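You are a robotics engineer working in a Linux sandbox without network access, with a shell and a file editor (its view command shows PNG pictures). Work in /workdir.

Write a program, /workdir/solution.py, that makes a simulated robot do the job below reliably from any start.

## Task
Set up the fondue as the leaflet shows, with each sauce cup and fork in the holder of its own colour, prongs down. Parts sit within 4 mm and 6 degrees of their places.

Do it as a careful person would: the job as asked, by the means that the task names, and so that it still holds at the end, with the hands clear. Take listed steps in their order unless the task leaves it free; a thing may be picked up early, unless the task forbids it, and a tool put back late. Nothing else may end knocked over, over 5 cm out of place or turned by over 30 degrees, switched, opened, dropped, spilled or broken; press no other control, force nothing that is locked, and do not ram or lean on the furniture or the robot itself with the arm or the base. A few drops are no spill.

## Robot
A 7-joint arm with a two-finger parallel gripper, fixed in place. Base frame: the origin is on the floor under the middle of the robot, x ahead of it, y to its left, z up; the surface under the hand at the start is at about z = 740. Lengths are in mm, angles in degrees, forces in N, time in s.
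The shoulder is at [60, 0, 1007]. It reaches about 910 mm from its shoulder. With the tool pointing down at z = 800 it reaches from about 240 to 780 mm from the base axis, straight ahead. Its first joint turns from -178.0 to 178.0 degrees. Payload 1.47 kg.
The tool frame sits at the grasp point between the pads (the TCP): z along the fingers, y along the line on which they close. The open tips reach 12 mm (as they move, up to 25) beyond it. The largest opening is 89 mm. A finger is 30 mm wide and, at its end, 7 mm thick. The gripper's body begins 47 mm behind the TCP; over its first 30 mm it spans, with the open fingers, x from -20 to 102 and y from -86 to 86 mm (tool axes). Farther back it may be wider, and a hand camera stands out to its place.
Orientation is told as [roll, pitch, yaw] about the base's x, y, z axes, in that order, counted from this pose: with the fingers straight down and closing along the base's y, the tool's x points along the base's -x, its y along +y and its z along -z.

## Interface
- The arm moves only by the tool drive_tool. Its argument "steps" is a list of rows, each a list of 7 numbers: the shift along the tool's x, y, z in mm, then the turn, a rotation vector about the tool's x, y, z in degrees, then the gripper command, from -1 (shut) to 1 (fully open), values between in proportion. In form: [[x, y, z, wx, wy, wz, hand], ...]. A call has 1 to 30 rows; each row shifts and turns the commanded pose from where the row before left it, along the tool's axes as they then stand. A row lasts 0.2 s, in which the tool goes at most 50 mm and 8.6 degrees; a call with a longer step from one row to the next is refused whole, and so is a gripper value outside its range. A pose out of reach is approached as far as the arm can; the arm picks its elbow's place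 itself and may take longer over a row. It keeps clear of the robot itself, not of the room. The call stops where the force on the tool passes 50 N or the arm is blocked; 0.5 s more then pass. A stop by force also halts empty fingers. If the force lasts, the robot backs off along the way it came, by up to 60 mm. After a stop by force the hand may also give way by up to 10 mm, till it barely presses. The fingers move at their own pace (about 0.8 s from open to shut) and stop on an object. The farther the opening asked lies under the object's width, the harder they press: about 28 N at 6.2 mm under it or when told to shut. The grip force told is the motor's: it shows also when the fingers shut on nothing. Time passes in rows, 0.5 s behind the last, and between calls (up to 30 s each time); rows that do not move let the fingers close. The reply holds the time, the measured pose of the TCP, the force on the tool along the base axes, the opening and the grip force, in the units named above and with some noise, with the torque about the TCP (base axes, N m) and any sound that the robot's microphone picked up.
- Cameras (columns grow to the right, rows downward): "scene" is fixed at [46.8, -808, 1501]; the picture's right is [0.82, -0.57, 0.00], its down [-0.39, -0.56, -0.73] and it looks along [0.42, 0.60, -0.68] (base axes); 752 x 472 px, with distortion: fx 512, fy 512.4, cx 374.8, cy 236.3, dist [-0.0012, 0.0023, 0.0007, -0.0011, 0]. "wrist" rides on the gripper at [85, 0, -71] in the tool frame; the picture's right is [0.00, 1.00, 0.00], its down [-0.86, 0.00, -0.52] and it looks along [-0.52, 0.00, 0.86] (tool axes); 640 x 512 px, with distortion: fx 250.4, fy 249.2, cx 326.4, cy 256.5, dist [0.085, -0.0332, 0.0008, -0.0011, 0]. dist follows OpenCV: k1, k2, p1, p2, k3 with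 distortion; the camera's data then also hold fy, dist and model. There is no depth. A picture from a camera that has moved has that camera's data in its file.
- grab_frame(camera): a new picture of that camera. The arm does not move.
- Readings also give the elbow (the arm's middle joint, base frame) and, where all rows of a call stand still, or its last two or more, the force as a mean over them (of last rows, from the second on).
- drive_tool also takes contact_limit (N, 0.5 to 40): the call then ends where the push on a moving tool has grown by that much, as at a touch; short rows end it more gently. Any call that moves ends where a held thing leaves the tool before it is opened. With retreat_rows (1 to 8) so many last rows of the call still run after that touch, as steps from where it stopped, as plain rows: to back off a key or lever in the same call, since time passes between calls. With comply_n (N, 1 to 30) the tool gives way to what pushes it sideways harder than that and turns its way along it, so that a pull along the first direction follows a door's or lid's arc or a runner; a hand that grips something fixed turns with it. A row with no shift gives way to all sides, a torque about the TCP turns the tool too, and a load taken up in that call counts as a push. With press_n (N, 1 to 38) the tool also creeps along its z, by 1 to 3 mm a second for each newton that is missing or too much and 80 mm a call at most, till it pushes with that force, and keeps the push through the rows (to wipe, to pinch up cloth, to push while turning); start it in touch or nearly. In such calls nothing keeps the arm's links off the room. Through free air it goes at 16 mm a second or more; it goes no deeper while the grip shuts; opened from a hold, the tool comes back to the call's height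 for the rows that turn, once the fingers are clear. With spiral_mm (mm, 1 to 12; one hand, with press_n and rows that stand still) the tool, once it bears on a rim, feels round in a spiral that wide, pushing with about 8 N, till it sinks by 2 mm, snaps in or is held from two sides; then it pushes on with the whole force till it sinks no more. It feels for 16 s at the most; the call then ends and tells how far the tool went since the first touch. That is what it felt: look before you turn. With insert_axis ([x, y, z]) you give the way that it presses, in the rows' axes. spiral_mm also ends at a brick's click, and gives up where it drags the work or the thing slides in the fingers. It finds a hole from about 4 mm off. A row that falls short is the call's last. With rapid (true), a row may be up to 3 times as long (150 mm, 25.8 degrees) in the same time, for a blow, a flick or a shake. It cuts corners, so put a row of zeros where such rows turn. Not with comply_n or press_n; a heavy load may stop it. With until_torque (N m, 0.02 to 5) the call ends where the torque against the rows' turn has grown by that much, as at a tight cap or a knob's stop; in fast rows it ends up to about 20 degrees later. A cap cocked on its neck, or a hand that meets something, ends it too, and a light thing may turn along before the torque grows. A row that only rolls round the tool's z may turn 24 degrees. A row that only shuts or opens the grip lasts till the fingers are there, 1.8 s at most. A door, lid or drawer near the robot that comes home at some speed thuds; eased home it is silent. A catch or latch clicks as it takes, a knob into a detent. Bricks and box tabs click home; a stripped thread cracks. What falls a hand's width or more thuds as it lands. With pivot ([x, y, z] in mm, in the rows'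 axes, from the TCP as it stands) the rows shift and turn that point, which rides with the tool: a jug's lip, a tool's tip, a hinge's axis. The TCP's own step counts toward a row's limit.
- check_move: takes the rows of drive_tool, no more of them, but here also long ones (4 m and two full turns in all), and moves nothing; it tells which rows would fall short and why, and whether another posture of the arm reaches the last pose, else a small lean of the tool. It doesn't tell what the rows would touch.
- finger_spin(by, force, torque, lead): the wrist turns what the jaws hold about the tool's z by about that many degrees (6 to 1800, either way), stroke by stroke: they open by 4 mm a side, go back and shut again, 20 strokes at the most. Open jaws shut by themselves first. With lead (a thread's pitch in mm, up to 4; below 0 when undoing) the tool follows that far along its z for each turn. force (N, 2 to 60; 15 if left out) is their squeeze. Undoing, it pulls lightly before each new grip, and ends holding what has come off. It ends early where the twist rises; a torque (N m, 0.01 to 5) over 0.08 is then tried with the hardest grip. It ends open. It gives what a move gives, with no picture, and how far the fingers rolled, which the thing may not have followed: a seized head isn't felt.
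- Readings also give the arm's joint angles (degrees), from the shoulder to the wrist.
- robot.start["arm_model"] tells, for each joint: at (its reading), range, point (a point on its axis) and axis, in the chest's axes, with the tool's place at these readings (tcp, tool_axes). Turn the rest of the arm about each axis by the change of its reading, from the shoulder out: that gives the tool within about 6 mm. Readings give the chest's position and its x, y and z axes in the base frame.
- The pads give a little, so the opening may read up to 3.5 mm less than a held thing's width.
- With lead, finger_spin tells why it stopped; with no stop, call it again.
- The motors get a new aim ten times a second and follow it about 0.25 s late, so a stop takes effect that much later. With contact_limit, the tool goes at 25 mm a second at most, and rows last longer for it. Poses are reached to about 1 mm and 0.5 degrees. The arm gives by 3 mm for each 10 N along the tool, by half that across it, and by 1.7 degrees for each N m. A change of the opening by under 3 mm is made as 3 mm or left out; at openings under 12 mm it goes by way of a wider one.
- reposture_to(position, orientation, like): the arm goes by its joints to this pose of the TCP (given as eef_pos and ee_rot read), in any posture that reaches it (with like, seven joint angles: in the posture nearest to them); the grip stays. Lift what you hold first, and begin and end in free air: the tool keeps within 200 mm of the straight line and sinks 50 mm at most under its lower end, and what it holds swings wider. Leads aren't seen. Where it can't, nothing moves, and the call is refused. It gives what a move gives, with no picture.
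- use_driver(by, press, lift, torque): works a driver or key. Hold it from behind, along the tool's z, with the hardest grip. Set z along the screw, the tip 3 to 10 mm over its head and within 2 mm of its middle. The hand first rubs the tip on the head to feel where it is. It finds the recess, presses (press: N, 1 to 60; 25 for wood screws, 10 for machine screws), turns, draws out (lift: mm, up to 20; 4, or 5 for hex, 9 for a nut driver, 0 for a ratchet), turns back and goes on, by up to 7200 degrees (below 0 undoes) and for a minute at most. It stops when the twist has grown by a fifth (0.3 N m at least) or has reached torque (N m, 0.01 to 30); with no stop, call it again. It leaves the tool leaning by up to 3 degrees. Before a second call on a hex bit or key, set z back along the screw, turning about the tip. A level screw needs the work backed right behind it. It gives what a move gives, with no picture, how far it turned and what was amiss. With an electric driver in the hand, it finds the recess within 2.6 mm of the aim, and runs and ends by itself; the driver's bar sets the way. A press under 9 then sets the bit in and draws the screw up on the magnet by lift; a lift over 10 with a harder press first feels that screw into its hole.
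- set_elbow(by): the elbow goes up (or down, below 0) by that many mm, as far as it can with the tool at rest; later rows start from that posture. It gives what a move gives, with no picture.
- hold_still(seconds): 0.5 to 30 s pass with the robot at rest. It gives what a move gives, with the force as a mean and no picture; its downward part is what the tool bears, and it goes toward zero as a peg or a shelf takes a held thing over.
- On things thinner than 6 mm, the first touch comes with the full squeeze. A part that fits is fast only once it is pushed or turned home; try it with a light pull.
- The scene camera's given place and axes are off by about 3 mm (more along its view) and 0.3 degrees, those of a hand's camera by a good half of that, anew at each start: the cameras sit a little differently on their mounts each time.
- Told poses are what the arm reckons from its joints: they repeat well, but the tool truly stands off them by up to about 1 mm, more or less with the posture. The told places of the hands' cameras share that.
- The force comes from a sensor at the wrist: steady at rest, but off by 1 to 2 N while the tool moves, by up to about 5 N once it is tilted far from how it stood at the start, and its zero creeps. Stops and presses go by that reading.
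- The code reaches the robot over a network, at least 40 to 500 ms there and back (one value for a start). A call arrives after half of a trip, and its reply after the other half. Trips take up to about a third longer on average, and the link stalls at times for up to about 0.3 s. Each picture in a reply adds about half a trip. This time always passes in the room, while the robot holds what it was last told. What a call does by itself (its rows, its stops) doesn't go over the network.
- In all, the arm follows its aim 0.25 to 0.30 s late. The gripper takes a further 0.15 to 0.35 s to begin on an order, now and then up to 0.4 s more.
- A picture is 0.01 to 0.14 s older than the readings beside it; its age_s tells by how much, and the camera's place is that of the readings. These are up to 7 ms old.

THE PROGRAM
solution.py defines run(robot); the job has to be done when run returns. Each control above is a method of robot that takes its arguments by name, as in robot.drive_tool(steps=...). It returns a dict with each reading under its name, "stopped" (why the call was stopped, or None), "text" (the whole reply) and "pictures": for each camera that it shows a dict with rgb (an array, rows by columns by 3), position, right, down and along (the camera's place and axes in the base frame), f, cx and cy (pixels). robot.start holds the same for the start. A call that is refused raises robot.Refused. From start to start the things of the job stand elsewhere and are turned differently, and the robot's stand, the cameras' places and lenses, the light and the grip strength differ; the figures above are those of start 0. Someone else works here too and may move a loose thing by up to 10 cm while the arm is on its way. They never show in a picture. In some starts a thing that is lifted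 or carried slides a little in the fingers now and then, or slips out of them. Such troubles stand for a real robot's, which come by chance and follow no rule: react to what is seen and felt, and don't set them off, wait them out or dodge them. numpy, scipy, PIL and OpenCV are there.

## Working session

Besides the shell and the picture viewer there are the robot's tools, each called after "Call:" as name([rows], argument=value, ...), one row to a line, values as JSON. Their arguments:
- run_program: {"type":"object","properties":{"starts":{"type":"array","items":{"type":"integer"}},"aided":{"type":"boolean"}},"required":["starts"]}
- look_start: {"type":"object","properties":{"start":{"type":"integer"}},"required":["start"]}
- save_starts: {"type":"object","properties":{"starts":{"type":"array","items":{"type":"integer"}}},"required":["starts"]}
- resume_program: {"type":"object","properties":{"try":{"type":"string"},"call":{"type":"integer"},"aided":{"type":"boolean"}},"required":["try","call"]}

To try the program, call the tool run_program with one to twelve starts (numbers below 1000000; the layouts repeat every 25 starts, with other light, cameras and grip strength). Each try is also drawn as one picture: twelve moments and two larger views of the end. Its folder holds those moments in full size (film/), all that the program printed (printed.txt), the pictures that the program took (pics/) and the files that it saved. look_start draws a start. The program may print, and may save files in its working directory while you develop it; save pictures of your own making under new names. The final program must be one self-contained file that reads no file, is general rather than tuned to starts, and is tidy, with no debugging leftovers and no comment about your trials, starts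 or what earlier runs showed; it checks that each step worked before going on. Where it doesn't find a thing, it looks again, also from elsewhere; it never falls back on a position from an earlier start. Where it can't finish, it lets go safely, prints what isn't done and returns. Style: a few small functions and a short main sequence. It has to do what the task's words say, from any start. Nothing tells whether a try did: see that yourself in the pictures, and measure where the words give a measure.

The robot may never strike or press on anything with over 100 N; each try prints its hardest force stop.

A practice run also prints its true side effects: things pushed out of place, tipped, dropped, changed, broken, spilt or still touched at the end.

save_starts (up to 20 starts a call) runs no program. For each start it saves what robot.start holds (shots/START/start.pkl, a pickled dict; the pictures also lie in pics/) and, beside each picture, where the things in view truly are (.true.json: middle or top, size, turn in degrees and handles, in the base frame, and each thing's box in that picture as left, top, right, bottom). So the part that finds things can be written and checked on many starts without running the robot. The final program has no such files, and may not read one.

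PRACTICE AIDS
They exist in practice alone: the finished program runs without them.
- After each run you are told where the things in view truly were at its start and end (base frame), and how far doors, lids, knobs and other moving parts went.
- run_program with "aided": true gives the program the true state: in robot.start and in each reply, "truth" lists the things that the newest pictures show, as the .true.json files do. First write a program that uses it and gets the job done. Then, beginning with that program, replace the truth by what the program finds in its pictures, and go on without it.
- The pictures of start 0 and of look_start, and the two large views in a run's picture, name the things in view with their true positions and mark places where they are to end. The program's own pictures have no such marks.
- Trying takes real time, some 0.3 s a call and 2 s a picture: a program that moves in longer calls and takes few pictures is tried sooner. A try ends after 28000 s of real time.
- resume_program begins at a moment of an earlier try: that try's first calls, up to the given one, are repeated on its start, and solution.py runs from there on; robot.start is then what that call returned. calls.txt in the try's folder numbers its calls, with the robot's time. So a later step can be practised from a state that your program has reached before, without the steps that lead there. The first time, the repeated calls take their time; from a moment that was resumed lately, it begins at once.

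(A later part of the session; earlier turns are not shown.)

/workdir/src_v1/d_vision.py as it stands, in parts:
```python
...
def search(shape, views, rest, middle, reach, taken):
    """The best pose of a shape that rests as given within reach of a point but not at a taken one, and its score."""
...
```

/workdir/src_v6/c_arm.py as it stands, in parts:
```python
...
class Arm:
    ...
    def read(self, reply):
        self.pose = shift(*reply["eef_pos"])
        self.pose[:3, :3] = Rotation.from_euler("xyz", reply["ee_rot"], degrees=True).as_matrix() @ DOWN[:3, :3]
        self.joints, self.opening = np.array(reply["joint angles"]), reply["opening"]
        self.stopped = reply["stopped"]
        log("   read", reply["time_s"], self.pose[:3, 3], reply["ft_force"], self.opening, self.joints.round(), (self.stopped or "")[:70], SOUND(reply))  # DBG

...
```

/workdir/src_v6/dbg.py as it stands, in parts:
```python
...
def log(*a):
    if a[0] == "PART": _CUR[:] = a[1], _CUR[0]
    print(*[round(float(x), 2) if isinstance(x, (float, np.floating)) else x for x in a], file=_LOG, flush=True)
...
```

```bash
cd /workdir && cat src/e_bench.py src/f_plan.py; cat build.sh; cat endcheck.py
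```

```text
# ---------------------------------------------------------------- the things on the table

CROSS_PLAY = (2.5, 0.5, 1.5, 0.1, 4, 0.1)  # of a rod that is held across


@dataclass(eq=False)
class Thing:
    name: str
    shape: Shape
    seat: np.ndarray = None  # where it belongs, in the slab's frame
    depth: float = 0  # it is in its seat when it stops less than this above it
    width: float = 0  # between the fingers
    grips: list = ()  # tool poses in its own frame, the best first
    rescue: list = ()  # more of them, for when it has fallen
    period: int = 15  # it is the same after a turn by this much
    play: tuple = (2.5, 0.7, 3.5, 1.5, 3, 1.5)  # how it may shift and turn in the fingers
    rest: np.ndarray = None  # how it is laid out, if not upright on the table
    mount: np.ndarray = None  # bulk of what it is laid out in
    tippy: bool = False  # it leans in its seat unless it is let go just right
    stray: float = 3  # how far it may lie from where it shows from afar
    tolerance: float = 3.8  # how far its middle may show off its place
    slant: float = 4.5  # how far it may show leaning there
    berth: np.ndarray = None  # its mount, where it was found
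    pose: np.ndarray = None
    spare: float = 22  # how much wider than the thing the fingers open
    tried: tuple = ()  # tool poses by which it was to be taken
    done: bool = False  # it was in its seat when last seen

    def middle(self):
        return put(self.pose, self.shape.middle())


def grips(width, low, pitches=(0, 20, 35, -20, 45, -35), sides=(0,), turns=(0,)):
    """Tool poses whose finger tips come down to the height low, about the axis or on a wall to its side."""
    poses = []
    for pitch, angle, side in product(pitches, turns, sides):
        slant = np.sin(np.radians(pitch))
        tips = turn(z=angle + 180 * (side < 0)) @ shift(-9 * (slant if side else np.sign(slant)), side, low + 15 * abs(slant))
        poses.append(tips @ turn(y=pitch) @ shift(z=finger_reach(width)) @ DOWN)
    return poses


def cross_grips(heights, pitches, depths):
    """Tool poses across a rod at the given heights, with the fingers' corners reaching past its axis by the depths."""
    return [shift(np.sign(pitch) * (15 * abs(np.cos(np.radians(pitch))) - depth), 0, height) @ turn(y=pitch)
            @ shift(z=finger_reach(12)) @ DOWN for height, depth, pitch in product(heights, depths, pitches)]


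def round_part(name, shape, seat, depth, width, low, **more):
    """A part that is taken across its width, also when it lies on its side or upside down."""
    rescue = [inv(rest) @ grip for rest in shape.rests()[1:]
              for grip in grips(width, max(put(rest, shape.middle())[2] - 14, 3), (60, 50, -35, 35, 0), turns=(0, 180))]
    return Thing(name, shape, seat, depth, width, grips(width, low), rescue, **more)


def fondue_parts():
    """The parts in the leaflet's order."""
    block, across = lattice(range(-25, 26, 5), np.linspace(-22, 22, 10), [17]), range(-15, 16, 5)
    rack = np.r_[lattice([7], across, [194, 199, 204]), lattice([4], across, [50, 55, 60]),
                 lattice([-13.6], across, range(15, 206, 5))]
    leg_rescue = cross_grips((74, 55, 88, 30, 10), (60, 75, 45, 90, -60, -45, -90, 115, -115), (8, 4.5, 2.5, 0.6))
    fork_rescue = cross_grips((157, 180, 200, 143), (75, 90, 60, 105, -75, -90), (11, 4.5, 2.5))
    return [
        round_part("burner cup", burner_shape(), shift(z=18), 1.6, 57.6, 5.5, slant=2),
        round_part("fuel tin", tin_shape(), shift(z=22), 2.4, 43.5, 17),
        round_part("burner crown", crown_shape(), shift(z=40.5), 2.5, 53.6, 3.5),
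        *(round_part(f"{colour} sauce cup", cup_shape(colour), shift(*at, 18), 1.8, 55.2, 16) for colour, at in HOLDERS.items()),
        *(Thing("iron leg", leg_shape(), shift(*at, 18), 8, 12, grips(12, 64), leg_rescue, play=(0.7, 0.3, 3, 0.2, 0.3, 0.2),
                rest=shift(z=6), mount=block) for at in SOCKETS),
        Thing("pot ring", ring_shape(), shift(z=109.7), 2.5, 10.4, grips(10, 2.5, (0, 10, -10), (50, -50), (90, 70, 110)),
              grips(10, 2.5, (0, 25, -25, 40, -40), (50, -50), (90, 60, 120)), period=120),
        Thing("fondue pot", pot_shape(), shift(z=120) @ turn(z=90), 1.8, 6.7,
              grips(7, 44, (0, 15, -15, 30), (58.5, -58.5), (0, 25, -25, 45, -45)),
              grips(7, 55, (0, 25, -25, 45, -45), (58.5, -58.5), (0, 30, -30, 60, -60, 90)), period=180),
        Thing("splash guard", guard_shape(), shift(z=188.7), 1.8, 55.2, grips(55, 20.5), tolerance=2.8),
        *(Thing(f"{colour} fondue fork", fork_shape(colour), shift(*at, 18), 8, 11.5, cross_grips([157], (75, 90), [11]),
                fork_rescue, play=CROSS_PLAY, rest=shift(z=22) @ turn(y=-90), mount=rack, tippy=True, stray=9, slant=2)
          for colour, at in TUBES.items())]


class Ground:
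    """Height map of the table and of what stands on it."""

    def __init__(self, points):
        self.heights = {0: np.full((1100, 1100), TABLE, np.float32)}
        np.maximum.at(self.heights[0], self.cells(points), points[:, 2])

    @staticmethod
    def cells(points):
        return tuple(np.moveaxis(points[..., :2] / 2 + 550, -1, 0).astype(int).clip(0, 1099))

    def rise(self, points, margin):
        """How far the points have to go up to clear everything within the margin around them."""
        if margin not in self.heights:
            disc = cv2.getStructuringElement(cv2.MORPH_ELLIPSE, (margin + 1, margin + 1))
            self.heights[margin] = cv2.dilate(self.heights[0], disc)
        return (self.heights[margin][self.cells(points)] - points[..., 2]).max(-1)


class Bench:
    """The robot, and what it knows of the table."""

    def __init__(self, robot):
        self.robot, self.arm = robot, Arm(robot)
        self.optics = Optics(robot.start, self.arm.pose)
        self.slab, self.parts = Thing("slab", slab_shape()), fondue_parts()
        self.others = [Thing("leaflet", leaflet_shape()), Thing("bowl", bowl_shape())]
        self.base = np.vstack([circle(1050, radius, self.arm.chain.points[0], 90) for radius in range(10, 110, 10)])
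        self.held = self.grip = self.first_grip = self.from_table = None

    def known(self, without=None):
        things = [self.slab, *self.others, *self.parts]
        return [thing for thing in things if thing.pose is not None and thing is not without]

    def bulk(self, without=None):
        return np.vstack([np.zeros((0, 3)), *(put(thing.pose, thing.shape.bulk) for thing in self.known(without))])

    def obstacles(self, without=None):
        points = [self.base, self.bulk(without), *(part.berth for part in self.parts if part.berth is not None)]
        if self.slab.pose is not None:
            points += [put(self.slab.pose, circle(SLAB_TOP, radius, count=150)) for radius in range(0, 144, 6)]
        return np.vstack(points)

    def ground(self, without=None):
        return Ground(self.obstacles(without))

    def look(self):
        reply = self.robot.grab_frame(camera="wrist")
        TRUTH(reply)  # DBG
        return View(reply["pictures"]["wrist"], self.optics, self.arm.opening)


# ---------------------------------------------------------------- planning

CLEARANCE = 22
BALL = np.vstack([circle(55 * np.sin(angle), 55 * np.cos(angle), count=12) for angle in (-1.1, -0.4, 0.4, 1.1)])
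BENDS = [(0, 0), *product((-150, -90, -40, 40, 90, 150), (0,)), *product((-70, 0, 70), (-60, 60))]
TIMINGS = ((0, 1), (0, 0.4), (0.3, 0.7), (0.65, 1))


def balls(middles):
    return (np.array(middles)[:, None] + BALL).reshape(-1, 3)


def hand_points(opening, spacing=9):
    half = np.vstack([lattice(*(np.linspace(a, b, int((b - a) / spacing) + 2) for a, b in box)) for box in hand_boxes(opening)])
    return np.r_[half, half * [1, -1, 1], balls(lattice([0], [0], [-190, -220, -250]))]


def forearm_clear(chain, ground, joints):
    tool, pivots, _ = chain.forward(joints)
    spine = np.r_[np.linspace(pivots[3], pivots[5], 14), np.linspace(pivots[5], put(tool, [0, 0, -250]), 4)]
    return ground.rise(balls(spine), 14) < 0


def turns(bench, ground, part, pose, grip, period=None):
    """Yields a cost and a pose for each way to turn the part that leaves room and reach for this grip, roomy ones first."""
    chain, hand, options = bench.arm.chain, hand_points(part.width + part.spare), []
    for angle in range(0, 360, period or part.period):
        turned = pose @ turn(z=angle)
        tool = turned @ grip
        crowded = [ground.rise(put(tool, hand), margin) > 0 for margin in (min(4, part.spare // 2), 8, 14, 24)]
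        if not crowded[0]:
            twist = abs(wrap(bearing(tool[:3, 1]) - bearing(tool[:3, 3]) + 90))
            folded = max(0, 300 - np.linalg.norm(put(tool, chain.wrist) - chain.points[0])) / 80
            options.append((np.dot(crowded, [0, 2, 1, 0.3]) + (twist / 150) ** 2 + (1 + tool[2, 2]) * 3 + folded, turned))
    for cost, turned in sorted(options, key=first):
        joints = chain.posture(turned @ grip)
        if joints is not None and forearm_clear(chain, ground, joints):
            for lift, more in ((250, 0), (170, 0.2), (130, 0.6), (70, 1.5)):
                if chain.solve(shift(z=lift) @ turned @ grip, joints) is not None:
                    yield cost + more, turned
                    break


def laid_down(part, grip):
    """How the part can be put on a level surface with this grip: as near to upright as the hand allows. Rods are laid flat."""
    hand, across = put(grip, hand_points(part.width + part.spare, 22)), part.mount is not None and abs(grip[2, 2]) < 0.75
    poses = [part.shape.resting(tilt, -bearing(-grip[:3, 2])) for tilt in ([90] if across else [0, 18, 35, 65, 90, 180])]
    return next((pose for pose in poses if put(pose, hand)[:, 2].min() > 1), poses[-1])


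def choose_grip(bench, part):
    """The untried grip that best suits both the part as it stands and its seat, or else the part alone, or None."""
    ground, best = bench.ground(without=part), (np.inf,)
    ranked = [*((min(0.4 * rank, 1.5), grip) for rank, grip in enumerate(part.grips)),
              *((6 + rank / 40, grip) for rank, grip in enumerate(part.rescue))]

    def best_turn(pose, grip, otherwise):
        options = ((cost, turned) for cost, turned in turns(bench, ground, part, pose, grip)
                   if not any(np.allclose(turned @ grip, tool, atol=[[0.15, 0.15, 0.15, 6]]) for tool in part.tried))
        return min(islice(options, 3), key=first, default=(otherwise, None))

    for (part.spare, tight), (cost, grip) in product(((22, 0), (10, 4), (5, 9)), ranked):
        taking, turned = best_turn(part.pose, grip, np.inf) if cost + tight < best[0] else (np.inf, None)
        if cost + tight + taking < best[0]:
            placing = best_turn(bench.slab.pose @ part.seat, grip, 20 + lean(laid_down(part, grip)) / 9)[0]
            best = min(best, (cost + tight + taking + placing, turned, part.spare, grip), key=first)
    if best[0] == np.inf:
        return None
    _, part.pose, part.spare, grip = best
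    log("  plan", part.name, best[0], [i for i, g in enumerate([*part.grips, *part.rescue]) if g is grip] + [part.spare] * (part.spare < 22))  # DBG
    part.tried += (part.pose @ grip,)
    return grip


def shoves(bench, part):
    """Yields a cost, and the tool's first and last pose, for each free way to push the part with shut fingers."""
    ground, hand, bulk = bench.ground(without=part), hand_points(0), put(part.pose, part.shape.bulk)
    stances = [*product((0, 180), (0, 7, -7)), *product((90, 270), (0, 14, -14))]
    for angle, (spin, aside), height, length in product(range(0, 360, 90), stances, (2.5, 10), (30, 60, 100)):
        frame = shift(*part.middle()[:2], bulk[:, 2].min()) @ turn(z=bearing(part.pose[:3, 2]) + angle)
        points, way = put(inv(frame), bulk), np.array([frame @ shift(x) for x in np.linspace(0, length, 11)])
        tools = way @ shift(points[:, 0].min() - (16 if spin % 180 else 23), aside, height + finger_reach(0)) @ turn(z=spin) @ DOWN
        sunk, crowded = (np.mean(ground.rise(put(way, points)[:, :, None], margin) > 2, 1) for margin in (0, 30))
        if ground.rise(put(tools, hand), 4).max() < 0 and sunk.max() < sunk[0] + 0.03:
            astray = abs(put(inv(bench.slab.pose), way[-1, :3, 3])[0]) / 600
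            yield crowded[-1] + astray + length / 1000 + abs(aside) / 100 + 0.2 * (angle % 180 > 0), tools[0], tools[-1]


def outfit(bench):
    """Points of the hand and of what it holds, in the tool's frame."""
    hand = hand_points(bench.arm.opening, 22)
    return hand if bench.held is None else np.r_[hand, put(inv(bench.grip), bench.held.shape.bulk[::2])]


def above(bench, ground, tool):
    """The tool pose, raised till the hand and its load are clear of everything."""
    return shift(z=max(0, ground.rise(put(tool, outfit(bench)), 16) + CLEARANCE)) @ tool


def polar_form(pose):
    """Radius and azimuth of a tool pose, its heading from that azimuth, its roll and its pitch."""
    heading, roll, pitch = Rotation.from_matrix(pose[:3, :3] @ DOWN[:3, :3]).as_euler("ZXY", degrees=True)
    azimuth = bearing(pose[:3, 3])
    return np.array([np.hypot(*pose[:2, 3]), azimuth, (heading - azimuth) % 360, roll, pitch])


def curves(start, goal, step):
    """Yields ways of the tool from start to goal at height zero: bent to either side, and turning early, late or all along."""
    begin, change = polar_form(start), polar_form(goal) - polar_form(start)
    across, time = unit(np.cross([0, 0, 1], (goal - start)[:3, 3]))[:2], np.linspace(0, 1, 400)
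    timings = [TIMINGS if abs(angle) > 20 else TIMINGS[:1] for angle in change[[2, 4]]]
    for (bow, wave), turning, tipping in product(BENDS, *timings):
        shares = [np.interp(time, timing, (0, 1)) for timing in ((0, 1), (0, 1), turning, tipping, tipping)]
        radius, azimuth, heading, roll, pitch = begin[:, None] + change[:, None] * shares
        places = np.c_[polar(radius, azimuth)] + np.outer(bow * np.sin(np.pi * time) + wave * np.sin(2 * np.pi * time), across)
        angles = np.c_[azimuth + heading, roll, pitch]
        effort = np.r_[0, np.cumsum(np.linalg.norm(np.diff(np.c_[places / step, angles / 6], axis=0), axis=1))]
        rows = np.r_[np.searchsorted(effort, np.linspace(0, effort[-1], int(effort[-1]) + 2)[:-1]), -1]
        poses = np.tile(np.eye(4), (len(rows), 1, 1))
        poses[:, :2, 3] = places[rows]
        poses[:, :3, :3] = Rotation.from_euler("ZXY", angles[rows], degrees=True).as_matrix() @ DOWN[:3, :3]
        yield poses


def reaches(arm, ground, poses):
    """Whether the arm can follow the poses smoothly, with its forearm clear."""
    joints = arm.joints
    for pose in poses:
        before, joints = joints, arm.chain.solve(pose, joints)
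        if joints is None or abs(joints - before).max() > 25 or not forearm_clear(arm.chain, ground, joints):
            return False
    log("  predict", joints.round())  # DBG
    return True


def route(bench, ground, tool):
    """Poses that take the hand to just above the tool pose, or None. A load is kept low and away from the table's edge."""
    start, goal, points, ways = bench.arm.aim, above(bench, ground, tool), outfit(bench), []
    step = 30 if bench.held is None else 20
    for poses in curves(start, goal, step):
        heights, rows = ground.rise(put(poses, points), 16) + CLEARANCE, np.arange(len(poses))
        if bench.held is None:
            ramps = [end[2, 3] + np.linalg.norm(poses[:, :2, 3] - end[:2, 3], axis=1) for end in (start, goal)]
            heights = np.max([heights, np.linspace(start[2, 3], goal[2, 3], len(poses)), np.min(ramps, 0).clip(0, TABLE + 130)], 0)
        poses[:, 2, 3] = (heights - step * np.maximum(abs(rows - rows[:, None]) - 1, 0)).max(1)
        risky = bench.held is not None and put(inv(bench.slab.pose), poses[:, :3, 3])[:, 0] < -140
        ways.append((np.sum((poses[:, 2, 3] - TABLE) / 30 + 8 * risky), poses))
    for _, poses in sorted(ways, key=first)[:60]:
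        way = [*between(start, poses[0], 0.7 * step), *poses, *between(poses[-1], goal, 0.7 * step)]
        if reaches(bench.arm, ground, [*way, *between(goal, tool)]):
            log("  route", len(way), "top", poses[:, 2, 3].max(), goal[:3, 3], polar_form(goal))  # DBG
            return way
    return None


def unwind(bench):
    """Brings the arm into its easy posture, high over the table."""
    arm = bench.arm
    log("NOTE unwind", arm.joints)  # DBG
    arm.lift(max(0, 1100 - arm.aim[2, 3]))
    home = turn(z=bearing(arm.aim[:3, 3])) @ shift(450, 0, 1130) @ turn(z=180) @ DOWN
    if not arm.swing(home):
        arm.slide(home)
        arm.swing(home)


def travel(bench, *tools):
    """Takes the hand to just above the first of the tool poses to which there is a free way; gives its index."""
    ground = bench.ground(without=bench.held)
    bench.arm.raise_elbow()
    twisted = int(bench.held is None and abs(bench.arm.joints[2]) > 80)
    for unwound in (False, True)[twisted:]:
        if unwound:
            rise_clear(bench)
            unwind(bench)
        for index, tool in enumerate(tools):
            way = route(bench, ground, tool)
            if way is not None:
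                if not bench.arm.follow(way):
                    raise Trouble(bench.arm.stopped or "the arm fell short on its way")
                return index
    raise Trouble("there is no free way for the arm")


def rise_clear(bench):
    bench.arm.lift(above(bench, bench.ground(without=bench.held), bench.arm.aim)[2, 3] - bench.arm.aim[2, 3])
#!/bin/bash
# dev build: with debug; "final" strips it
cd /workdir
if [ "$1" = final ]; then cat src/[a-h]_*.py | grep -v '# DBG' | sed 's/#FINAL //' > solution.py; else cat src/a_base.py src/dbg.py src/[b-h]_*.py > solution.py; fi
python3 -m py_compile solution.py && wc -l solution.py
"""Lines: start | slab x y yaw | name x y z [yaw]; ...   (true places as the tool reports them)"""
import sys, numpy as np
P=lambda r,a: r*np.array([np.cos(np.radians(a)),np.sin(np.radians(a))])
SEAT=dict(bur=(0,0,767),tin=(0,0,778),cro=(0,0,789),pot=(0,0,897),gua=(0,0,945),rin=(0,0,858),
 cb=(111,45,776),cr=(111,135,776),cg=(111,-45,776),cy=(111,-135,776),fb=(126,15,868),fg=(126,-15,868),fr=(126,100,868),fy=(126,-100,868))
for line in sys.stdin:
    if not line.strip(): continue
    s,slab,rest=line.split('|'); x,y,yaw=map(float,slab.split()); c=np.array([x,y]); u=yaw+90; out=[]; seen=[]
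    for item in rest.split(';'):
        n,*v=item.split(); v=np.array(v,float); seen.append(n)
        if n=='leg': e=min(np.linalg.norm(np.r_[v[:2]-c-P(65,u+a),v[2]-810.5]) for a in (0,120,240))
        else:
            r,a,z=SEAT[n]; p=v[:2]-(P(10.5,v[3]+90) if n=='rin' else 0); e=np.linalg.norm(np.r_[p-c-P(r,u+a),v[2]-z])
        if n=='pot': spin=(v[3]-yaw+90)%180-90
        out.append((round(float(e),1),n))
    print(s,'worst',sorted(out,reverse=True)[:3],'pot turn',spin,'not listed:',[k for k in SEAT if k not in seen]+['leg']*(3-seen.count('leg')))
```

```bash
cd /workdir && cat t35.py; python3 t35.py 'runs/065_*'; cat story.sh
```

```text
import glob,re,sys,numpy as np
np.set_printoptions(precision=1,suppress=True,linewidth=200)
rows=[];allf=[]
for d in sorted(sum((glob.glob(p) for p in sys.argv[1:]),[])):
    L=open(d+'/log.txt').read(); last={}
    for blk in L.split('\nPART ')[1:]:
        n=blk.split('\n')[0]
        s=re.findall(r'  sway (\S+) (\S+) (\S+)',blk)
        if s: last[n]=s; allf.append([float(s[-1][0]),float(s[-1][1]),len(s)])
    for n,s in last.items():
        m=re.search(rf'END {n} \[(.*?)\] tilt (\d+)',L)
        if m:
            e=np.array(m[1].split(),float)[:2]; a=np.radians(15 if 'blue' in n else -100)
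            rows.append((np.hypot(*e),e@[np.cos(a),np.sin(a)],int(m[2]),float(s[-1][0]),float(s[-1][1]),len(s),d[5:8]+d[-3:]+n[:3]))
rows.sort(reverse=True)
print('true off, radial, tilt | last sway along, aside, count')
for r in rows[:14]: print(np.array(r[:6]),r[6])
A=np.array([r[:6] for r in rows]); F=np.array(allf)
g=A[A[:,0]<2]; print(len(g),'good: |along| pct',np.percentile(abs(g[:,3]),[50,75,90,100]),'|aside|',np.percentile(abs(g[:,4]),[50,75,90,100]),'hyp',np.percentile(np.hypot(g[:,3],g[:,4]),[50,75,90,100]))
print(len(F),'all: hyp',np.percentile(np.hypot(F[:,0],F[:,1]),[50,75,90,100]),'count',np.percentile(F[:,2],[50,75,90,100]))
true off, radial, tilt | last sway along, aside, count
[ 4.3  0.6  2.  -2.4 -2.3  3. ] 065613blu
[ 4.  -3.7  2.  -2.  -1.2  2. ] 065617yel
[ 1.7 -1.6  0.  -0.   0.9  2. ] 065618blu
[ 1.4 -0.4  0.   3.4  0.9  2. ] 065619blu
[ 1.1 -1.   0.  -2.4  0.1  2. ] 065617blu
[ 1.1  0.1  1.  -0.3  0.4 16. ] 065615blu
[ 1.   0.9  0.   0.5 -0.6  4. ] 065616blu
[0.9 0.9 0.  1.2 0.5 4. ] 065615yel
[ 0.9 -0.4  0.  -0.7 -0.2  3. ] 065616yel
[0.7 0.6 0.  2.3 1.1 2. ] 065619yel
[ 0.6 -0.4  0.   1.9  0.2  2. ] 065613yel
[ 0.5  0.4  0.  -0.6 -1.1  6. ] 065618yel
10 good: |along| pct [1.  2.2 2.5 3.4] |aside| [0.6 0.9 1.1 1.1] hyp [1.3 2.3 2.7 3.5]
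27 all: hyp [1.7 2.4 3.  4.8] count [ 3.   4.5 11.4 16. ]
#!/bin/bash
# story.sh NNN: one line per attempt
for d in runs/$1*; do echo; echo == $d; grep -E "^PART|NOTE (mov|sho|sla|dou)|  plan|DROP|TROUBLE|  spot .* (170|80|800) |confirm|feel|passed its" $d/log.txt | python3 -c "
import sys,re
out=[];part=''
for l in sys.stdin:
    l=re.sub(' +',' ',l).strip(); w=l.split()
    if w[0]=='PART': out.append([w[1][:3]+' '+w[-1][:4]+':']); continue
    if not out: out.append([''])
    if w[0]=='spot':
        m=re.match(r'spot .*? (\d+) (\d+) \[(.*?)\]( err \[(.*)\] tilt (.*))?',l); sc=sorted(map(float,m[3].split(',')))
        s=f'S{m[2]}({sc[-1]:.2f}'+(f' e{max(abs(float(x)) for x in m[5].split()):.0f} t{float(m[6].split(\"/\")[0]):.0f}/{m[6].split(\"/\")[1]})' if m[4] else ')')
    elif w[0]=='plan': m=re.search(r'(\S+) \[(.*)\]',l); s=f'p{float(m[1]):.0f}[{m[2]}]'
    elif w[0]=='TROUBLE': s='!'+l.replace('TROUBLE','').replace('has to be laid down and taken anew','LAY').replace(' the ',' ')[-26:]
    elif w[0]=='confirm': m=re.search(r'TRUE \[(.*)\] tilt (\S+)',l); s='C'+(f'{max(abs(float(x)) for x in m[1].split()):.0f}/{m[2]}' if m else '')
    elif w[0]=='feel': s=f'f{float(w[-1]):.0f}'
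    elif w[0]=='read': s='FORCE'
    elif w[1]=='moved':
        m=re.findall(r'\[(.*?)\]',l); a,b=[list(map(float,x.split(','))) for x in m]; s=f'mv:{w[2][:3]}{w[3][:4]}{sum((p-q)**2 for p,q in zip(a,b))**.5:.0f}'
    elif w[0]=='DROP': s='DROP'
    else: s=w[1]
    out[-1].append(s)
line=''
for o in out:
    t=' '.join(o)
    if re.fullmatch(r'.*: p\d\[\d\] f-?\d C[0-3]?(/\d)?',t): print('.',end='')
    else: print('\n'+t[:$2+0 or 260],end='')
"; done
```

```bash
cd /workdir && cat > t37.py <<'EOF'
import glob,re,sys,numpy as np
np.set_printoptions(precision=2,suppress=True,linewidth=200)
rows=[]
for d in sorted(sum((glob.glob(p) for p in sys.argv[1:]),[])):
    try: L=open(d+'/log.txt').read()
    except: continue
    for blk in L.split('\nPART ')[1:]:
        if not blk.startswith('inspect'): continue
        for m in re.finditer(r'confirm (\w+) fondue fork \[(.*?)\] (\S+) TRUE(.*)',blk):
            t=re.search(r'\[(.*?)\] tilt (\S+)',m[4])
            e=np.array(m[2].split(),float)
            rows.append((float(m[3]),np.hypot(*e[:2]),np.hypot(*np.array(t[1].split(),float)[:2]) if t else np.nan, float(t[2]) if t else np.nan,d[5:8]+d[-3:]+m[1]))
rows.sort(reverse=True)
print(len(rows),'lean seen, foot seen, true middle, true tilt')
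for r in rows[:40]: print(np.array(r[:4]),r[4])
print(np.percentile([r[0] for r in rows],[25,50,75,90,95]))
EOF
python3 t37.py 'runs/05[4-9]_*' 'runs/06*'; grep -n "confirm .* fork" runs/065_start613/log.txt runs/065_start617/log.txt
```

```text
192 lean seen, foot seen, true middle, true tilt
[3.27 1.53 5.63 3.  ] 057512blue
[2.94 0.72 5.26 3.  ] 057514blue
[2.94 0.54 6.44 3.  ] 065613blue
[2.8  4.63 2.92 2.  ] 061613yellow
[2.41 2.87 2.97 2.  ] 061613yellow
[2.3  0.89 4.67 2.  ] 056500yellow
[2.13 1.61  nan  nan] 065613green
[1.88 1.08  nan  nan] 065613green
[1.79 3.14 1.48 0.  ] 056509blue
[1.69 1.36 4.78 2.  ] 065613blue
[1.64 0.61 1.36 2.  ] 056508blue
[1.62 0.85 1.4  2.  ] 056508blue
[1.6  1.7  2.72 2.  ] 065617yellow
[1.53 1.49 4.81 2.  ] 065613blue
[1.52 2.59 1.3  0.  ] 056509blue
[1.51 1.06  nan  nan] 057529red
[1.36 1.3   nan  nan] 056509red
[1.32 0.63 2.73 1.  ] 058538blue
[1.29 2.47  nan  nan] 056509red
[1.25 1.02  nan  nan] 057514green
[1.25 1.    nan  nan] 057514green
[1.17 0.2  2.12 1.  ] 058522yellow
[1.12 3.4   nan  nan] 056507red
[1.07 1.58  nan  nan] 057529green
[1.06 3.67 0.58 1.  ] 065613yellow
[1.05 1.26  nan  nan] 058524green
[0.95 0.64 2.01 1.  ] 056504yellow
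[0.92 1.65 0.32 1.  ] 058518yellow
[0.92 0.42  nan  nan] 056501green
[0.91 1.98  nan  nan] 058522green
[0.91 0.98 1.97 1.  ] 057514blue
[0.89 1.08  nan  nan] 057513green
[0.86 1.2  0.22 1.  ] 057529blue
[0.82 1.66 1.06 1.  ] 056507blue
[0.82 0.45  nan  nan] 058518red
[0.81 0.22  nan  nan] 061613green
[0.8 1.4 nan nan] 056509green
[0.76 1.36 0.63 1.  ] 065615blue
[0.76 0.72  nan  nan] 058518green
[0.74 1.39  nan  nan] 056509green
[0.12 0.23 0.6  1.25 1.66]
runs/065_start613/log.txt:952:  confirm blue fondue fork [-1.7  1.5 -0.1] 1.63 TRUE [-0.3 -4.5 -0. ] tilt 1 yaw -76
runs/065_start613/log.txt:1033:  confirm yellow fondue fork [-0.7 -5.1  1.3] 0.9 TRUE [ 0.2  1.  -0. ] tilt 1 yaw 74
runs/065_start613/log.txt:1110:  confirm red fondue fork [-3.1  1.3  0.1] 0.91 TRUE 
runs/065_start613/log.txt:1299:  confirm green fondue fork [-0.6 -2.2  1.1] 0.9 TRUE 
runs/065_start613/log.txt:1331:  confirm blue fondue fork [ 0.5 -0.2 -0.1] 2.94 TRUE [-5.4 -3.5 -0. ] tilt 3 yaw -77
runs/065_start613/log.txt:1334:  confirm yellow fondue fork [ 1.6 -3.3  0.5] 1.06 TRUE [ 0.5 -0.3 -0. ] tilt 1 yaw 74
runs/065_start613/log.txt:1336:  confirm red fondue fork [-1.4 -0.1  0. ] 0.38 TRUE 
runs/065_start613/log.txt:1338:  confirm green fondue fork [-0.9 -0.6 -0.1] 1.88 TRUE 
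runs/065_start613/log.txt:1484:  confirm blue fondue fork [-2.3  2.3 -1.5] 2.32 TRUE [ 1.7 -4.5 -0. ] tilt 2 yaw -57
runs/065_start613/log.txt:1559:  confirm blue fondue fork [-1.1 -1.  -0.2] 1.53 TRUE [ 1.7 -4.5 -0. ] tilt 2 yaw -57
runs/065_start613/log.txt:1561:  confirm yellow fondue fork [ 2.4 -1.   0.3] 0.43 TRUE [ 0.5 -0.1 -0. ] tilt 1 yaw 74
runs/065_start613/log.txt:1563:  confirm red fondue fork [-0.7 -0.3  0.2] 0.22 TRUE 
runs/065_start613/log.txt:1565:  confirm green fondue fork [-1.4 -0.8  0.2] 2.13 TRUE 
runs/065_start613/log.txt:1696:  confirm green fondue fork [ 1.4 -1.4 -1. ] 0.51 TRUE 
runs/065_start613/log.txt:1726:  confirm blue fondue fork [-1.1 -0.8 -0.4] 1.69 TRUE [ 1.6 -4.5 -0. ] tilt 2 yaw -57
runs/065_start613/log.txt:1728:  confirm yellow fondue fork [ 2.5 -0.5  0.3] 0.09 TRUE [ 0.5 -0.3 -0. ] tilt 0 yaw 74
runs/065_start613/log.txt:1730:  confirm red fondue fork [-1.  -1.1  0. ] 0.24 TRUE 
runs/065_start613/log.txt:1732:  confirm green fondue fork [ 1.5 -1.4 -0.6] 0.61 TRUE 
runs/065_start617/log.txt:966:  confirm blue fondue fork [ 0.1  3.4 -0.2] 1.83 TRUE [ 1.9 -1.7 -0. ] tilt 1 yaw -76
runs/065_start617/log.txt:1047:  confirm yellow fondue fork [-0.8 -2.7  1.9] 1.97 TRUE [-0.2  2.9 -0. ] tilt 2 yaw 58
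runs/065_start617/log.txt:1126:  confirm red fondue fork [-2.8  1.7 -0.5] 1.03 TRUE 
runs/065_start617/log.txt:1240:  confirm green fondue fork [ 2.1 -3.3  0.3] 0.58 TRUE 
runs/065_start617/log.txt:1276:  confirm blue fondue fork [-1.2 -0.3 -0.4] 0.25 TRUE [-0.1 -1.  -0. ] tilt 0 yaw -76
runs/065_start617/log.txt:1278:  confirm yellow fondue fork [ 1.1 -1.3  0.2] 1.6 TRUE [ 0.3  2.7 -0. ] tilt 2 yaw 57
runs/065_start617/log.txt:1280:  confirm red fondue fork [-0.6 -2.1 -1.2] 0.31 TRUE 
runs/065_start617/log.txt:1282:  confirm green fondue fork [ 0.7  0.  -0.3] 0.45 TRUE 
```

```bash
cd /workdir && cat src/d_vision.py | sed -n 1,300p
```

```text
# ---------------------------------------------------------------- seeing

FLAT, FREE = np.array([20, 20, 0, 0, 0, 10]), np.array([8, 8, 8, 10, 10, 10])
RANDOM = np.random.default_rng(0)


def hand_boxes(opening):
    """Middles and half sizes of boxes around the hand, in the tool frame and mirrored in y."""
    side, tip = opening / 2, finger_reach(opening)
    spans = np.array([[-15, 15, side, side + 8, tip - 22, tip], [-15, 15, side, side + 18, tip - 55, tip - 22],
                      [-16, 16, side, side + 42, tip - 100, tip - 55], [-22, 25, 0, 52, -85, -47],
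                      [-40, 40, 0, 52, -150, -77], [20, 102, 0, 16, -102, -62], [-55, 0, 0, 22, -130, -85]])
    return spans.reshape(-1, 3, 2)


def finger_reach(opening):
    return np.sqrt(55 ** 2 - (opening / 2 - 9) ** 2) - 30


def camera_pose(picture):
    pose = shift(*picture["position"])
    pose[:3, :3] = Rotation.from_matrix(np.c_[picture["right"], picture["down"], picture["along"]]).as_matrix()
    return pose


class Optics:
    """What is known of the wrist camera: its told place on the hand, the error of that, and its colour cast."""

    def __init__(self, start, tool):
        self.place = inv(tool) @ camera_pose(start["pictures"]["wrist"])
        self.error, self.balance = np.eye(4), np.ones(3)


class View:
    """One picture of the wrist camera."""

    def __init__(self, picture, optics, opening):
        self.lens, self.optics, self.told = picture, optics, camera_pose(picture)
        self.tool = self.told @ inv(optics.place)
        self.image = cv2.GaussianBlur(np.asarray(picture["rgb"], np.float32), (0, 0), 0.6)
        self.hand = np.full(self.image.shape[:2], 5000, np.float32)
        for box in hand_boxes(opening)[:4]:
            for side in (-1, 1):
                pixels = self.pixels(put(self.tool, lattice(*box) * [1, side, 1]))[0]
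                cv2.fillConvexPoly(self.hand, cv2.convexHull(pixels.astype(np.int32)), 0)
        self.hand[:4] = self.hand[-4:] = self.hand[:, :4] = self.hand[:, -4:] = 0
        self.free, self.maps = self.hand, {}
        self.number = _N[0]  # DBG

    def pose(self):
        return self.told @ self.optics.error

    def pixels(self, points):
        """Where the points lie in the picture, and how far ahead of the camera."""
        x, y, depth = np.moveaxis(put(inv(self.pose()), points), -1, 0)
        x, y = x / np.maximum(depth, 1), y / np.maximum(depth, 1)
        square = np.minimum(x * x + y * y, 3)
        k1, k2, p1, p2, k3 = self.lens["dist"]
        gain = 1 + square * (k1 + square * (k2 + square * k3)) + 2 * (p1 * y + p2 * x).clip(-0.1, 0.1)
        return np.stack([self.lens["f"] * (x * gain + p2 * square) + self.lens["cx"],
                         self.lens["fy"] * (y * gain + p1 * square) + self.lens["cy"]], -1), depth

    def hide(self, points, slack=8):
        """Takes what lies more than the slack behind these points as unseen."""
        pixels, depth = self.pixels(points)
        self.free = np.full_like(self.hand, 5000)
        shown = np.flatnonzero((depth > 20) & (abs(pixels - [320, 256]).max(1) < 350))
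        for i in shown[np.argsort(-depth[shown])]:
            size = int(4.2 * self.lens["f"] / depth[i]) + 1
            cv2.circle(self.free, pixels[i].astype(int).tolist(), size, float(depth[i] + slack), -1)
        self.free = np.minimum(self.free, self.hand)

    def cells(self, pixels):
        return tuple(np.moveaxis(np.clip(pixels[..., ::-1] + 0.5, 0, np.array(self.free.shape) - 1).astype(int), -1, 0))

    def shows(self, pixels, depth):
        return (depth > 20) & (depth < self.free[self.cells(pixels)])

    def backdrop(self, name, value):
        """The brightness against which a colour is judged: iron is told by being darker than its surroundings."""
        if name == "iron":
            return cv2.morphologyEx(value, cv2.MORPH_CLOSE, np.ones((45, 45)))
        if name == "slim iron":
            return cv2.medianBlur(np.where(self.hand > 0, value, 255).clip(0, 254).astype(np.uint8), 61)
        return np.median(value[self.hand > 0])

    def colour(self, name):
        """How well each pixel fits a colour, from 0 to 1. Metal is more purple than stone."""
        key = name, *self.optics.balance
        if key not in self.maps:
            balanced = (self.image * self.optics.balance).astype(np.float32)
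            hue, saturation, value = cv2.split(cv2.cvtColor(balanced, cv2.COLOR_RGB2HSV))
            red, green, blue = cv2.split(cv2.GaussianBlur(balanced, (0, 0), 1.2))
            purple = (red + blue - 2 * green) / (green + 5)
            if name == "slim iron":
                value *= 1 - 4 * purple.clip(-0.02, 0.12) * (saturation < 0.55)
            value /= 1 + self.backdrop(name, value)
            middle, tolerance, pale, vivid, dark, bright = COLOURS[name]
            margin = np.minimum.reduce([(tolerance - abs(wrap(hue - middle))) / 5, (saturation - pale) / 0.1,
                                        (vivid - saturation) / 0.1, (value - dark) / 0.15, (bright - value) / 0.3])
            share = np.clip(margin + 0.5, 0, 1)
            if name == "steel":
                share *= np.interp(purple, (0.02, 0.06), (0.4, 1))
            self.maps[key] = cv2.GaussianBlur(share, (0, 0), 1)
        return self.maps[key]

    def contour(self, shape, poses):
        """At each pose: the shape's edge points, their pixels, the edges' directions as complex numbers, and which show."""
        points, along, facing = shape.outline((inv(poses) @ self.pose())[:, :3, 3])
        pixels, depth = self.pixels(put(poses, points))
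        direction = (self.pixels(put(poses, points + 0.1 * along))[0] - pixels) @ [1, 1j]
        return points, pixels, direction / (abs(direction) + 1e-9), facing & self.shows(pixels, depth)

    def alignment(self, shape, poses):
        """How well the picture's edges run along the shape's at each of the poses."""
        if "edges" not in self.maps:
            slope = ((cv2.Sobel(self.image, -1, 1, 0) + 1j * cv2.Sobel(self.image, -1, 0, 1)) ** 2).sum(2)
            slope /= abs(slope) + 1200
            self.maps["edges"] = cv2.GaussianBlur(slope.real, (0, 0), 1.5) - 1j * cv2.GaussianBlur(slope.imag, (0, 0), 1.5)
        _, pixels, direction, seen = self.contour(shape, poses)
        return -((self.maps["edges"][self.cells(pixels)] * direction ** 2).real * seen).sum(1) / (seen.sum(1) + 15)

    def match(self, shape, pose, reach):
        """For the shape's visible edge points: the nearest edge within reach pixels, its normal and its strength."""
        *found, seen = self.contour(shape, pose[None])
        points, start, direction = (values[seen] for values in found)
        normal = np.c_[-direction.imag, direction.real]
        if not len(points):
            return points, start, normal, np.zeros(0)
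        steps = np.arange(-reach - 1, reach + 1.1, 0.25)
        across = (start[:, None] + steps[:, None] * normal[:, None]).astype(np.float32)
        profile = cv2.remap(self.image, across[..., 0], across[..., 1], cv2.INTER_CUBIC, borderMode=cv2.BORDER_REPLICATE)
        change = np.linalg.norm(profile[:, 4:] - profile[:, :-4], axis=2)
        before, here, after, steps = change[:, :-2], change[:, 1:-1], change[:, 2:], steps[3:-3]
        peaks = here * (here >= before) * (here > after)
        best = np.arange(len(points)), (peaks * np.exp(-1.4 * (steps / reach) ** 2)).argmax(1)
        offset = steps[best[1]] + ((before - after) / np.minimum(before - 2 * here + after, -1e-3) / 8)[best].clip(-0.2, 0.2)
        return points, start + offset[:, None] * normal, normal, peaks[best] ** 2 / (peaks[best] ** 2 + 36)


def coverage(views, colour, points, normal=0):
    """The share of the colour at the points (last but one axis), over the views that show them; a half if none does."""
    total = count = 0
    for view in views:
        pixels, depth = view.pixels(points)
        facing = np.sum((unit(view.told[:3, 3] - points[..., :1, :]) - 0.3 * normal) * normal, -1) >= 0
        seen = view.shows(pixels, depth) & facing
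        total, count = total + (view.colour(colour)[view.cells(pixels)] * seen).mean(-1), count + seen.mean(-1)
    return (total + 0.2) / (count + 0.4)


def likeness(shape, views, poses, stride=1):
    """How well the shape's colours fit the views at each of the poses, up to 1."""
    contrasts = [coverage(views, colour, put(poses, inside[::stride]), up * poses[..., None, :3, 2])
                 - coverage(views, colour, put(poses, outside[::stride])) for colour, inside, outside, up, _ in shape.coats]
    return np.average(contrasts, 0, [last(coat) for coat in shape.coats])


def fit(shape, views, pose, spread, frame=None, reaches=(6, 4, 2, 2)):
    """Draws the pose onto the edges in the views; also gives the share of edges that agree.

    spread tells how far it may shift along and turn about the frame's axes. Six more values free the camera's mount.
    """
    frame = shift(*put(pose, shape.middle())) if frame is None else frame
    optics, error, spread = views[0].optics, views[0].optics.error, np.r_[spread, np.zeros(12 - len(spread))]

    def moved(state):
        change = state * spread
        optics.error = error @ shift(*change[6:9]) @ turn(*change[9:])
        return frame @ shift(*change[:3]) @ turn(*change[3:6]) @ inv(frame) @ pose

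    def misfit(state):
        trial = moved(state)
        return np.concatenate([((view.pixels(put(trial, points))[0] - edge) * normal).sum(1)
                               for view, (points, edge, normal, _) in zip(views, matches)])

    state = np.zeros(12)
    for reach in reaches:
        matches = [view.match(shape, moved(state), reach) for view in views]
        strength = np.concatenate([match[3] for match in matches])
        residual = misfit(state)
        slopes = np.array([100 * (misfit(state + step / 100) - residual) if step @ spread else 0 * residual
                           for step in np.eye(12)])
        for _ in range(4):
            weighted = slopes * strength / (1 + (residual / (0.25 * reach)) ** 2)
            step = -np.linalg.solve(weighted @ slopes.T + np.eye(12), weighted @ residual + state)
            state, residual = state + step, residual + step @ slopes
    return moved(state), (strength * np.exp(-residual ** 2)).sum() / (len(strength) + 5)


def motions(states):
    """Poses from rows of shifts and rotation vectors."""
    poses = np.tile(np.eye(4), (len(states), 1, 1))
    poses[:, :3, :3], poses[:, :3, 3] = Rotation.from_rotvec(states[:, 3:], degrees=True).as_matrix(), states[:, :3]
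    return poses


def climb(rate, states, step, breadth=250):
    """Breeds the states towards a high rating with ever smaller random steps, keeping unlike ones; the best come first."""
    scores = rate(states)
    for size in np.geomspace(1, 0.06, 12):
        order = np.argsort(-scores)
        niches = np.unique(states[order] // np.maximum(2 * step, 0.1), axis=0, return_index=True)[1]
        best = order[np.sort(niches)[:int(breadth * (0.1 + size ** 2))]]
        trials = np.repeat(states[best], 6, axis=0)
        trials += RANDOM.normal(0, size, trials.shape) * step
        states, scores = np.r_[states[best], trials], np.r_[scores[best], rate(trials)]
    return states[np.argsort(-scores)]


def rating(shape, views, poses):
    return np.mean([view.alignment(shape, poses) for view in views], 0) + 0.3 * likeness(shape, views, poses)


def scored(shape, views, pose, spread, *options):
    """The fitted pose, and how well its edges and colours agree with the views."""
    pose, agreement = fit(shape, views, pose, spread, *options)
    return pose, agreement * likeness(shape, views, pose) * (lean(pose) <= shape.most_lean)


def settle(shape, views, pose, spread, frame=None):
    """The best pose within the spread of a guess, and its score."""
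    frame = shift(*put(pose, shape.middle())) if frame is None else frame

    def poses(states):
        return frame @ motions(states * spread) @ inv(frame) @ pose

    states = RANDOM.normal(0, 1, (600, 6)) * RANDOM.uniform(0, 1.5, (600, 1))
    states = climb(lambda trials: rating(shape, views, poses(trials)) - 0.01 * (trials ** 2).sum(1), states, 0.5, 100)
    return scored(shape, views, poses(states[:1])[0], np.minimum(spread, 2), frame, (3, 2, 2))


def or_double(shape, views, pose, score, factor, spread, frame=None):
    """The pose and its score, unless a look-alike pose that is not upside down fits better by the factor."""
    poses = np.array([pose @ double for double in shape.doubles if lean(pose @ double) < 130])
    if len(poses):
        double, rival = settle(shape, views, poses[rating(shape, views, poses).argmax()], spread, frame)
        if rival > factor * score:
            return double, rival
    return pose, score


def best_of(shape, views, poses, spread, taken):
    """Fits the first few poses that lie apart from each other and from the taken points; gives the best and its score."""
    def middles(poses):
        return put(poses, shape.middle()[None])

    def free(poses):
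        return (np.linalg.norm(middles(poses) - taken, axis=2) > 11).all(1)

    found, poses = [(poses[0], 0)], poses[free(poses) & (lean(poses) <= shape.most_lean)]
    while len(found) < 12 and len(poses):
        found.append(scored(shape, views, poses[0], spread))
        apart = np.linalg.norm(middles(poses) - middles(poses[:1]), axis=2)[:, 0] > 3 * len(found)
        poses = poses[apart | (poses[:, :3, 2] @ poses[0, :3, 2] < 0.9)]
    found.append(settle(shape, views, max(found, key=last)[0], spread / 2))
    found.append(or_double(shape, views, *max(found, key=last), 1.05, spread / 4))
    return max(((pose, score * free(pose[None])[0]) for pose, score in found), key=last)


def search_level(shape, views, rest, middle, reach):
    """Likely poses of a shape that rests as given within reach of a point, the best first."""
    rest = shift(*-put(rest, shape.coats[0][1].mean(0))[:2]) @ rest
    states = RANDOM.uniform(-1, 1, (int(reach ** 2 / 7), 6)) * [reach, reach, 0, 0, 0, 180] + [*middle[:2], 0, 0, 0, 0]
    states = states[(np.hypot(*(states[:, :2] - middle[:2]).T) < reach) & (abs(np.hypot(*states[:, :2].T) - 570) < 380)]
    states = states[np.argsort(-likeness(shape, views, motions(states) @ rest, 4))[:3000]]
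    states = climb(lambda trials: likeness(shape, views, motions(trials) @ rest), states, np.array([10, 10, 0, 0, 0, 30]))
    poses = motions(np.vstack([states + [0, 0, 0, 0, 0, angle] for angle in range(0, 360, 30)])) @ rest
    return poses[np.argsort(-likeness(shape, views, poses))]


def search_fallen(shape, views, middle, reach):
    """Likely poses of a shape that lies anyhow within reach of a point, the best first."""
    colour, inside = shape.coats[0][:2]
    pivot, count = shift(*-inside.mean(0)), 20000
    spots = RANDOM.uniform([-1, -1, 0], 1, (15 * count, 3)) ** [1, 1, 3] * [reach, reach, 220] + [*middle[:2], TABLE + 3]
    spots = spots[np.argsort(-coverage(views, colour, spots[:, None]))[:2000]]
    spins = Rotation.from_quat(RANDOM.normal(size=(count, 4)))
    places = RANDOM.choice(spots, count) - spins.apply(put(pivot, RANDOM.choice(inside, count)))
    states = np.c_[places, spins.as_rotvec(degrees=True)]

    def sunk(trials):
        return np.maximum(TABLE - 2 - put(motions(trials) @ pivot, shape.bulk[::7])[..., 2].min(1), 0) / 50

    step = np.array([6, 6, 6, 15, 15, 15])
    states = climb(lambda trials: likeness(shape, views, motions(trials) @ pivot) - sunk(trials), states, 2 * step)
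    states = np.r_[states, turned_over(states)]
    return motions(climb(lambda trials: rating(shape, views, motions(trials) @ pivot) - sunk(trials), states, step)) @ pivot


def turned_over(states):
    spins = Rotation.from_rotvec(states[:, 3:], degrees=True) * Rotation.from_rotvec([np.pi, 0, 0])
    return np.c_[states[:, :3], spins.as_rotvec(degrees=True)]
```

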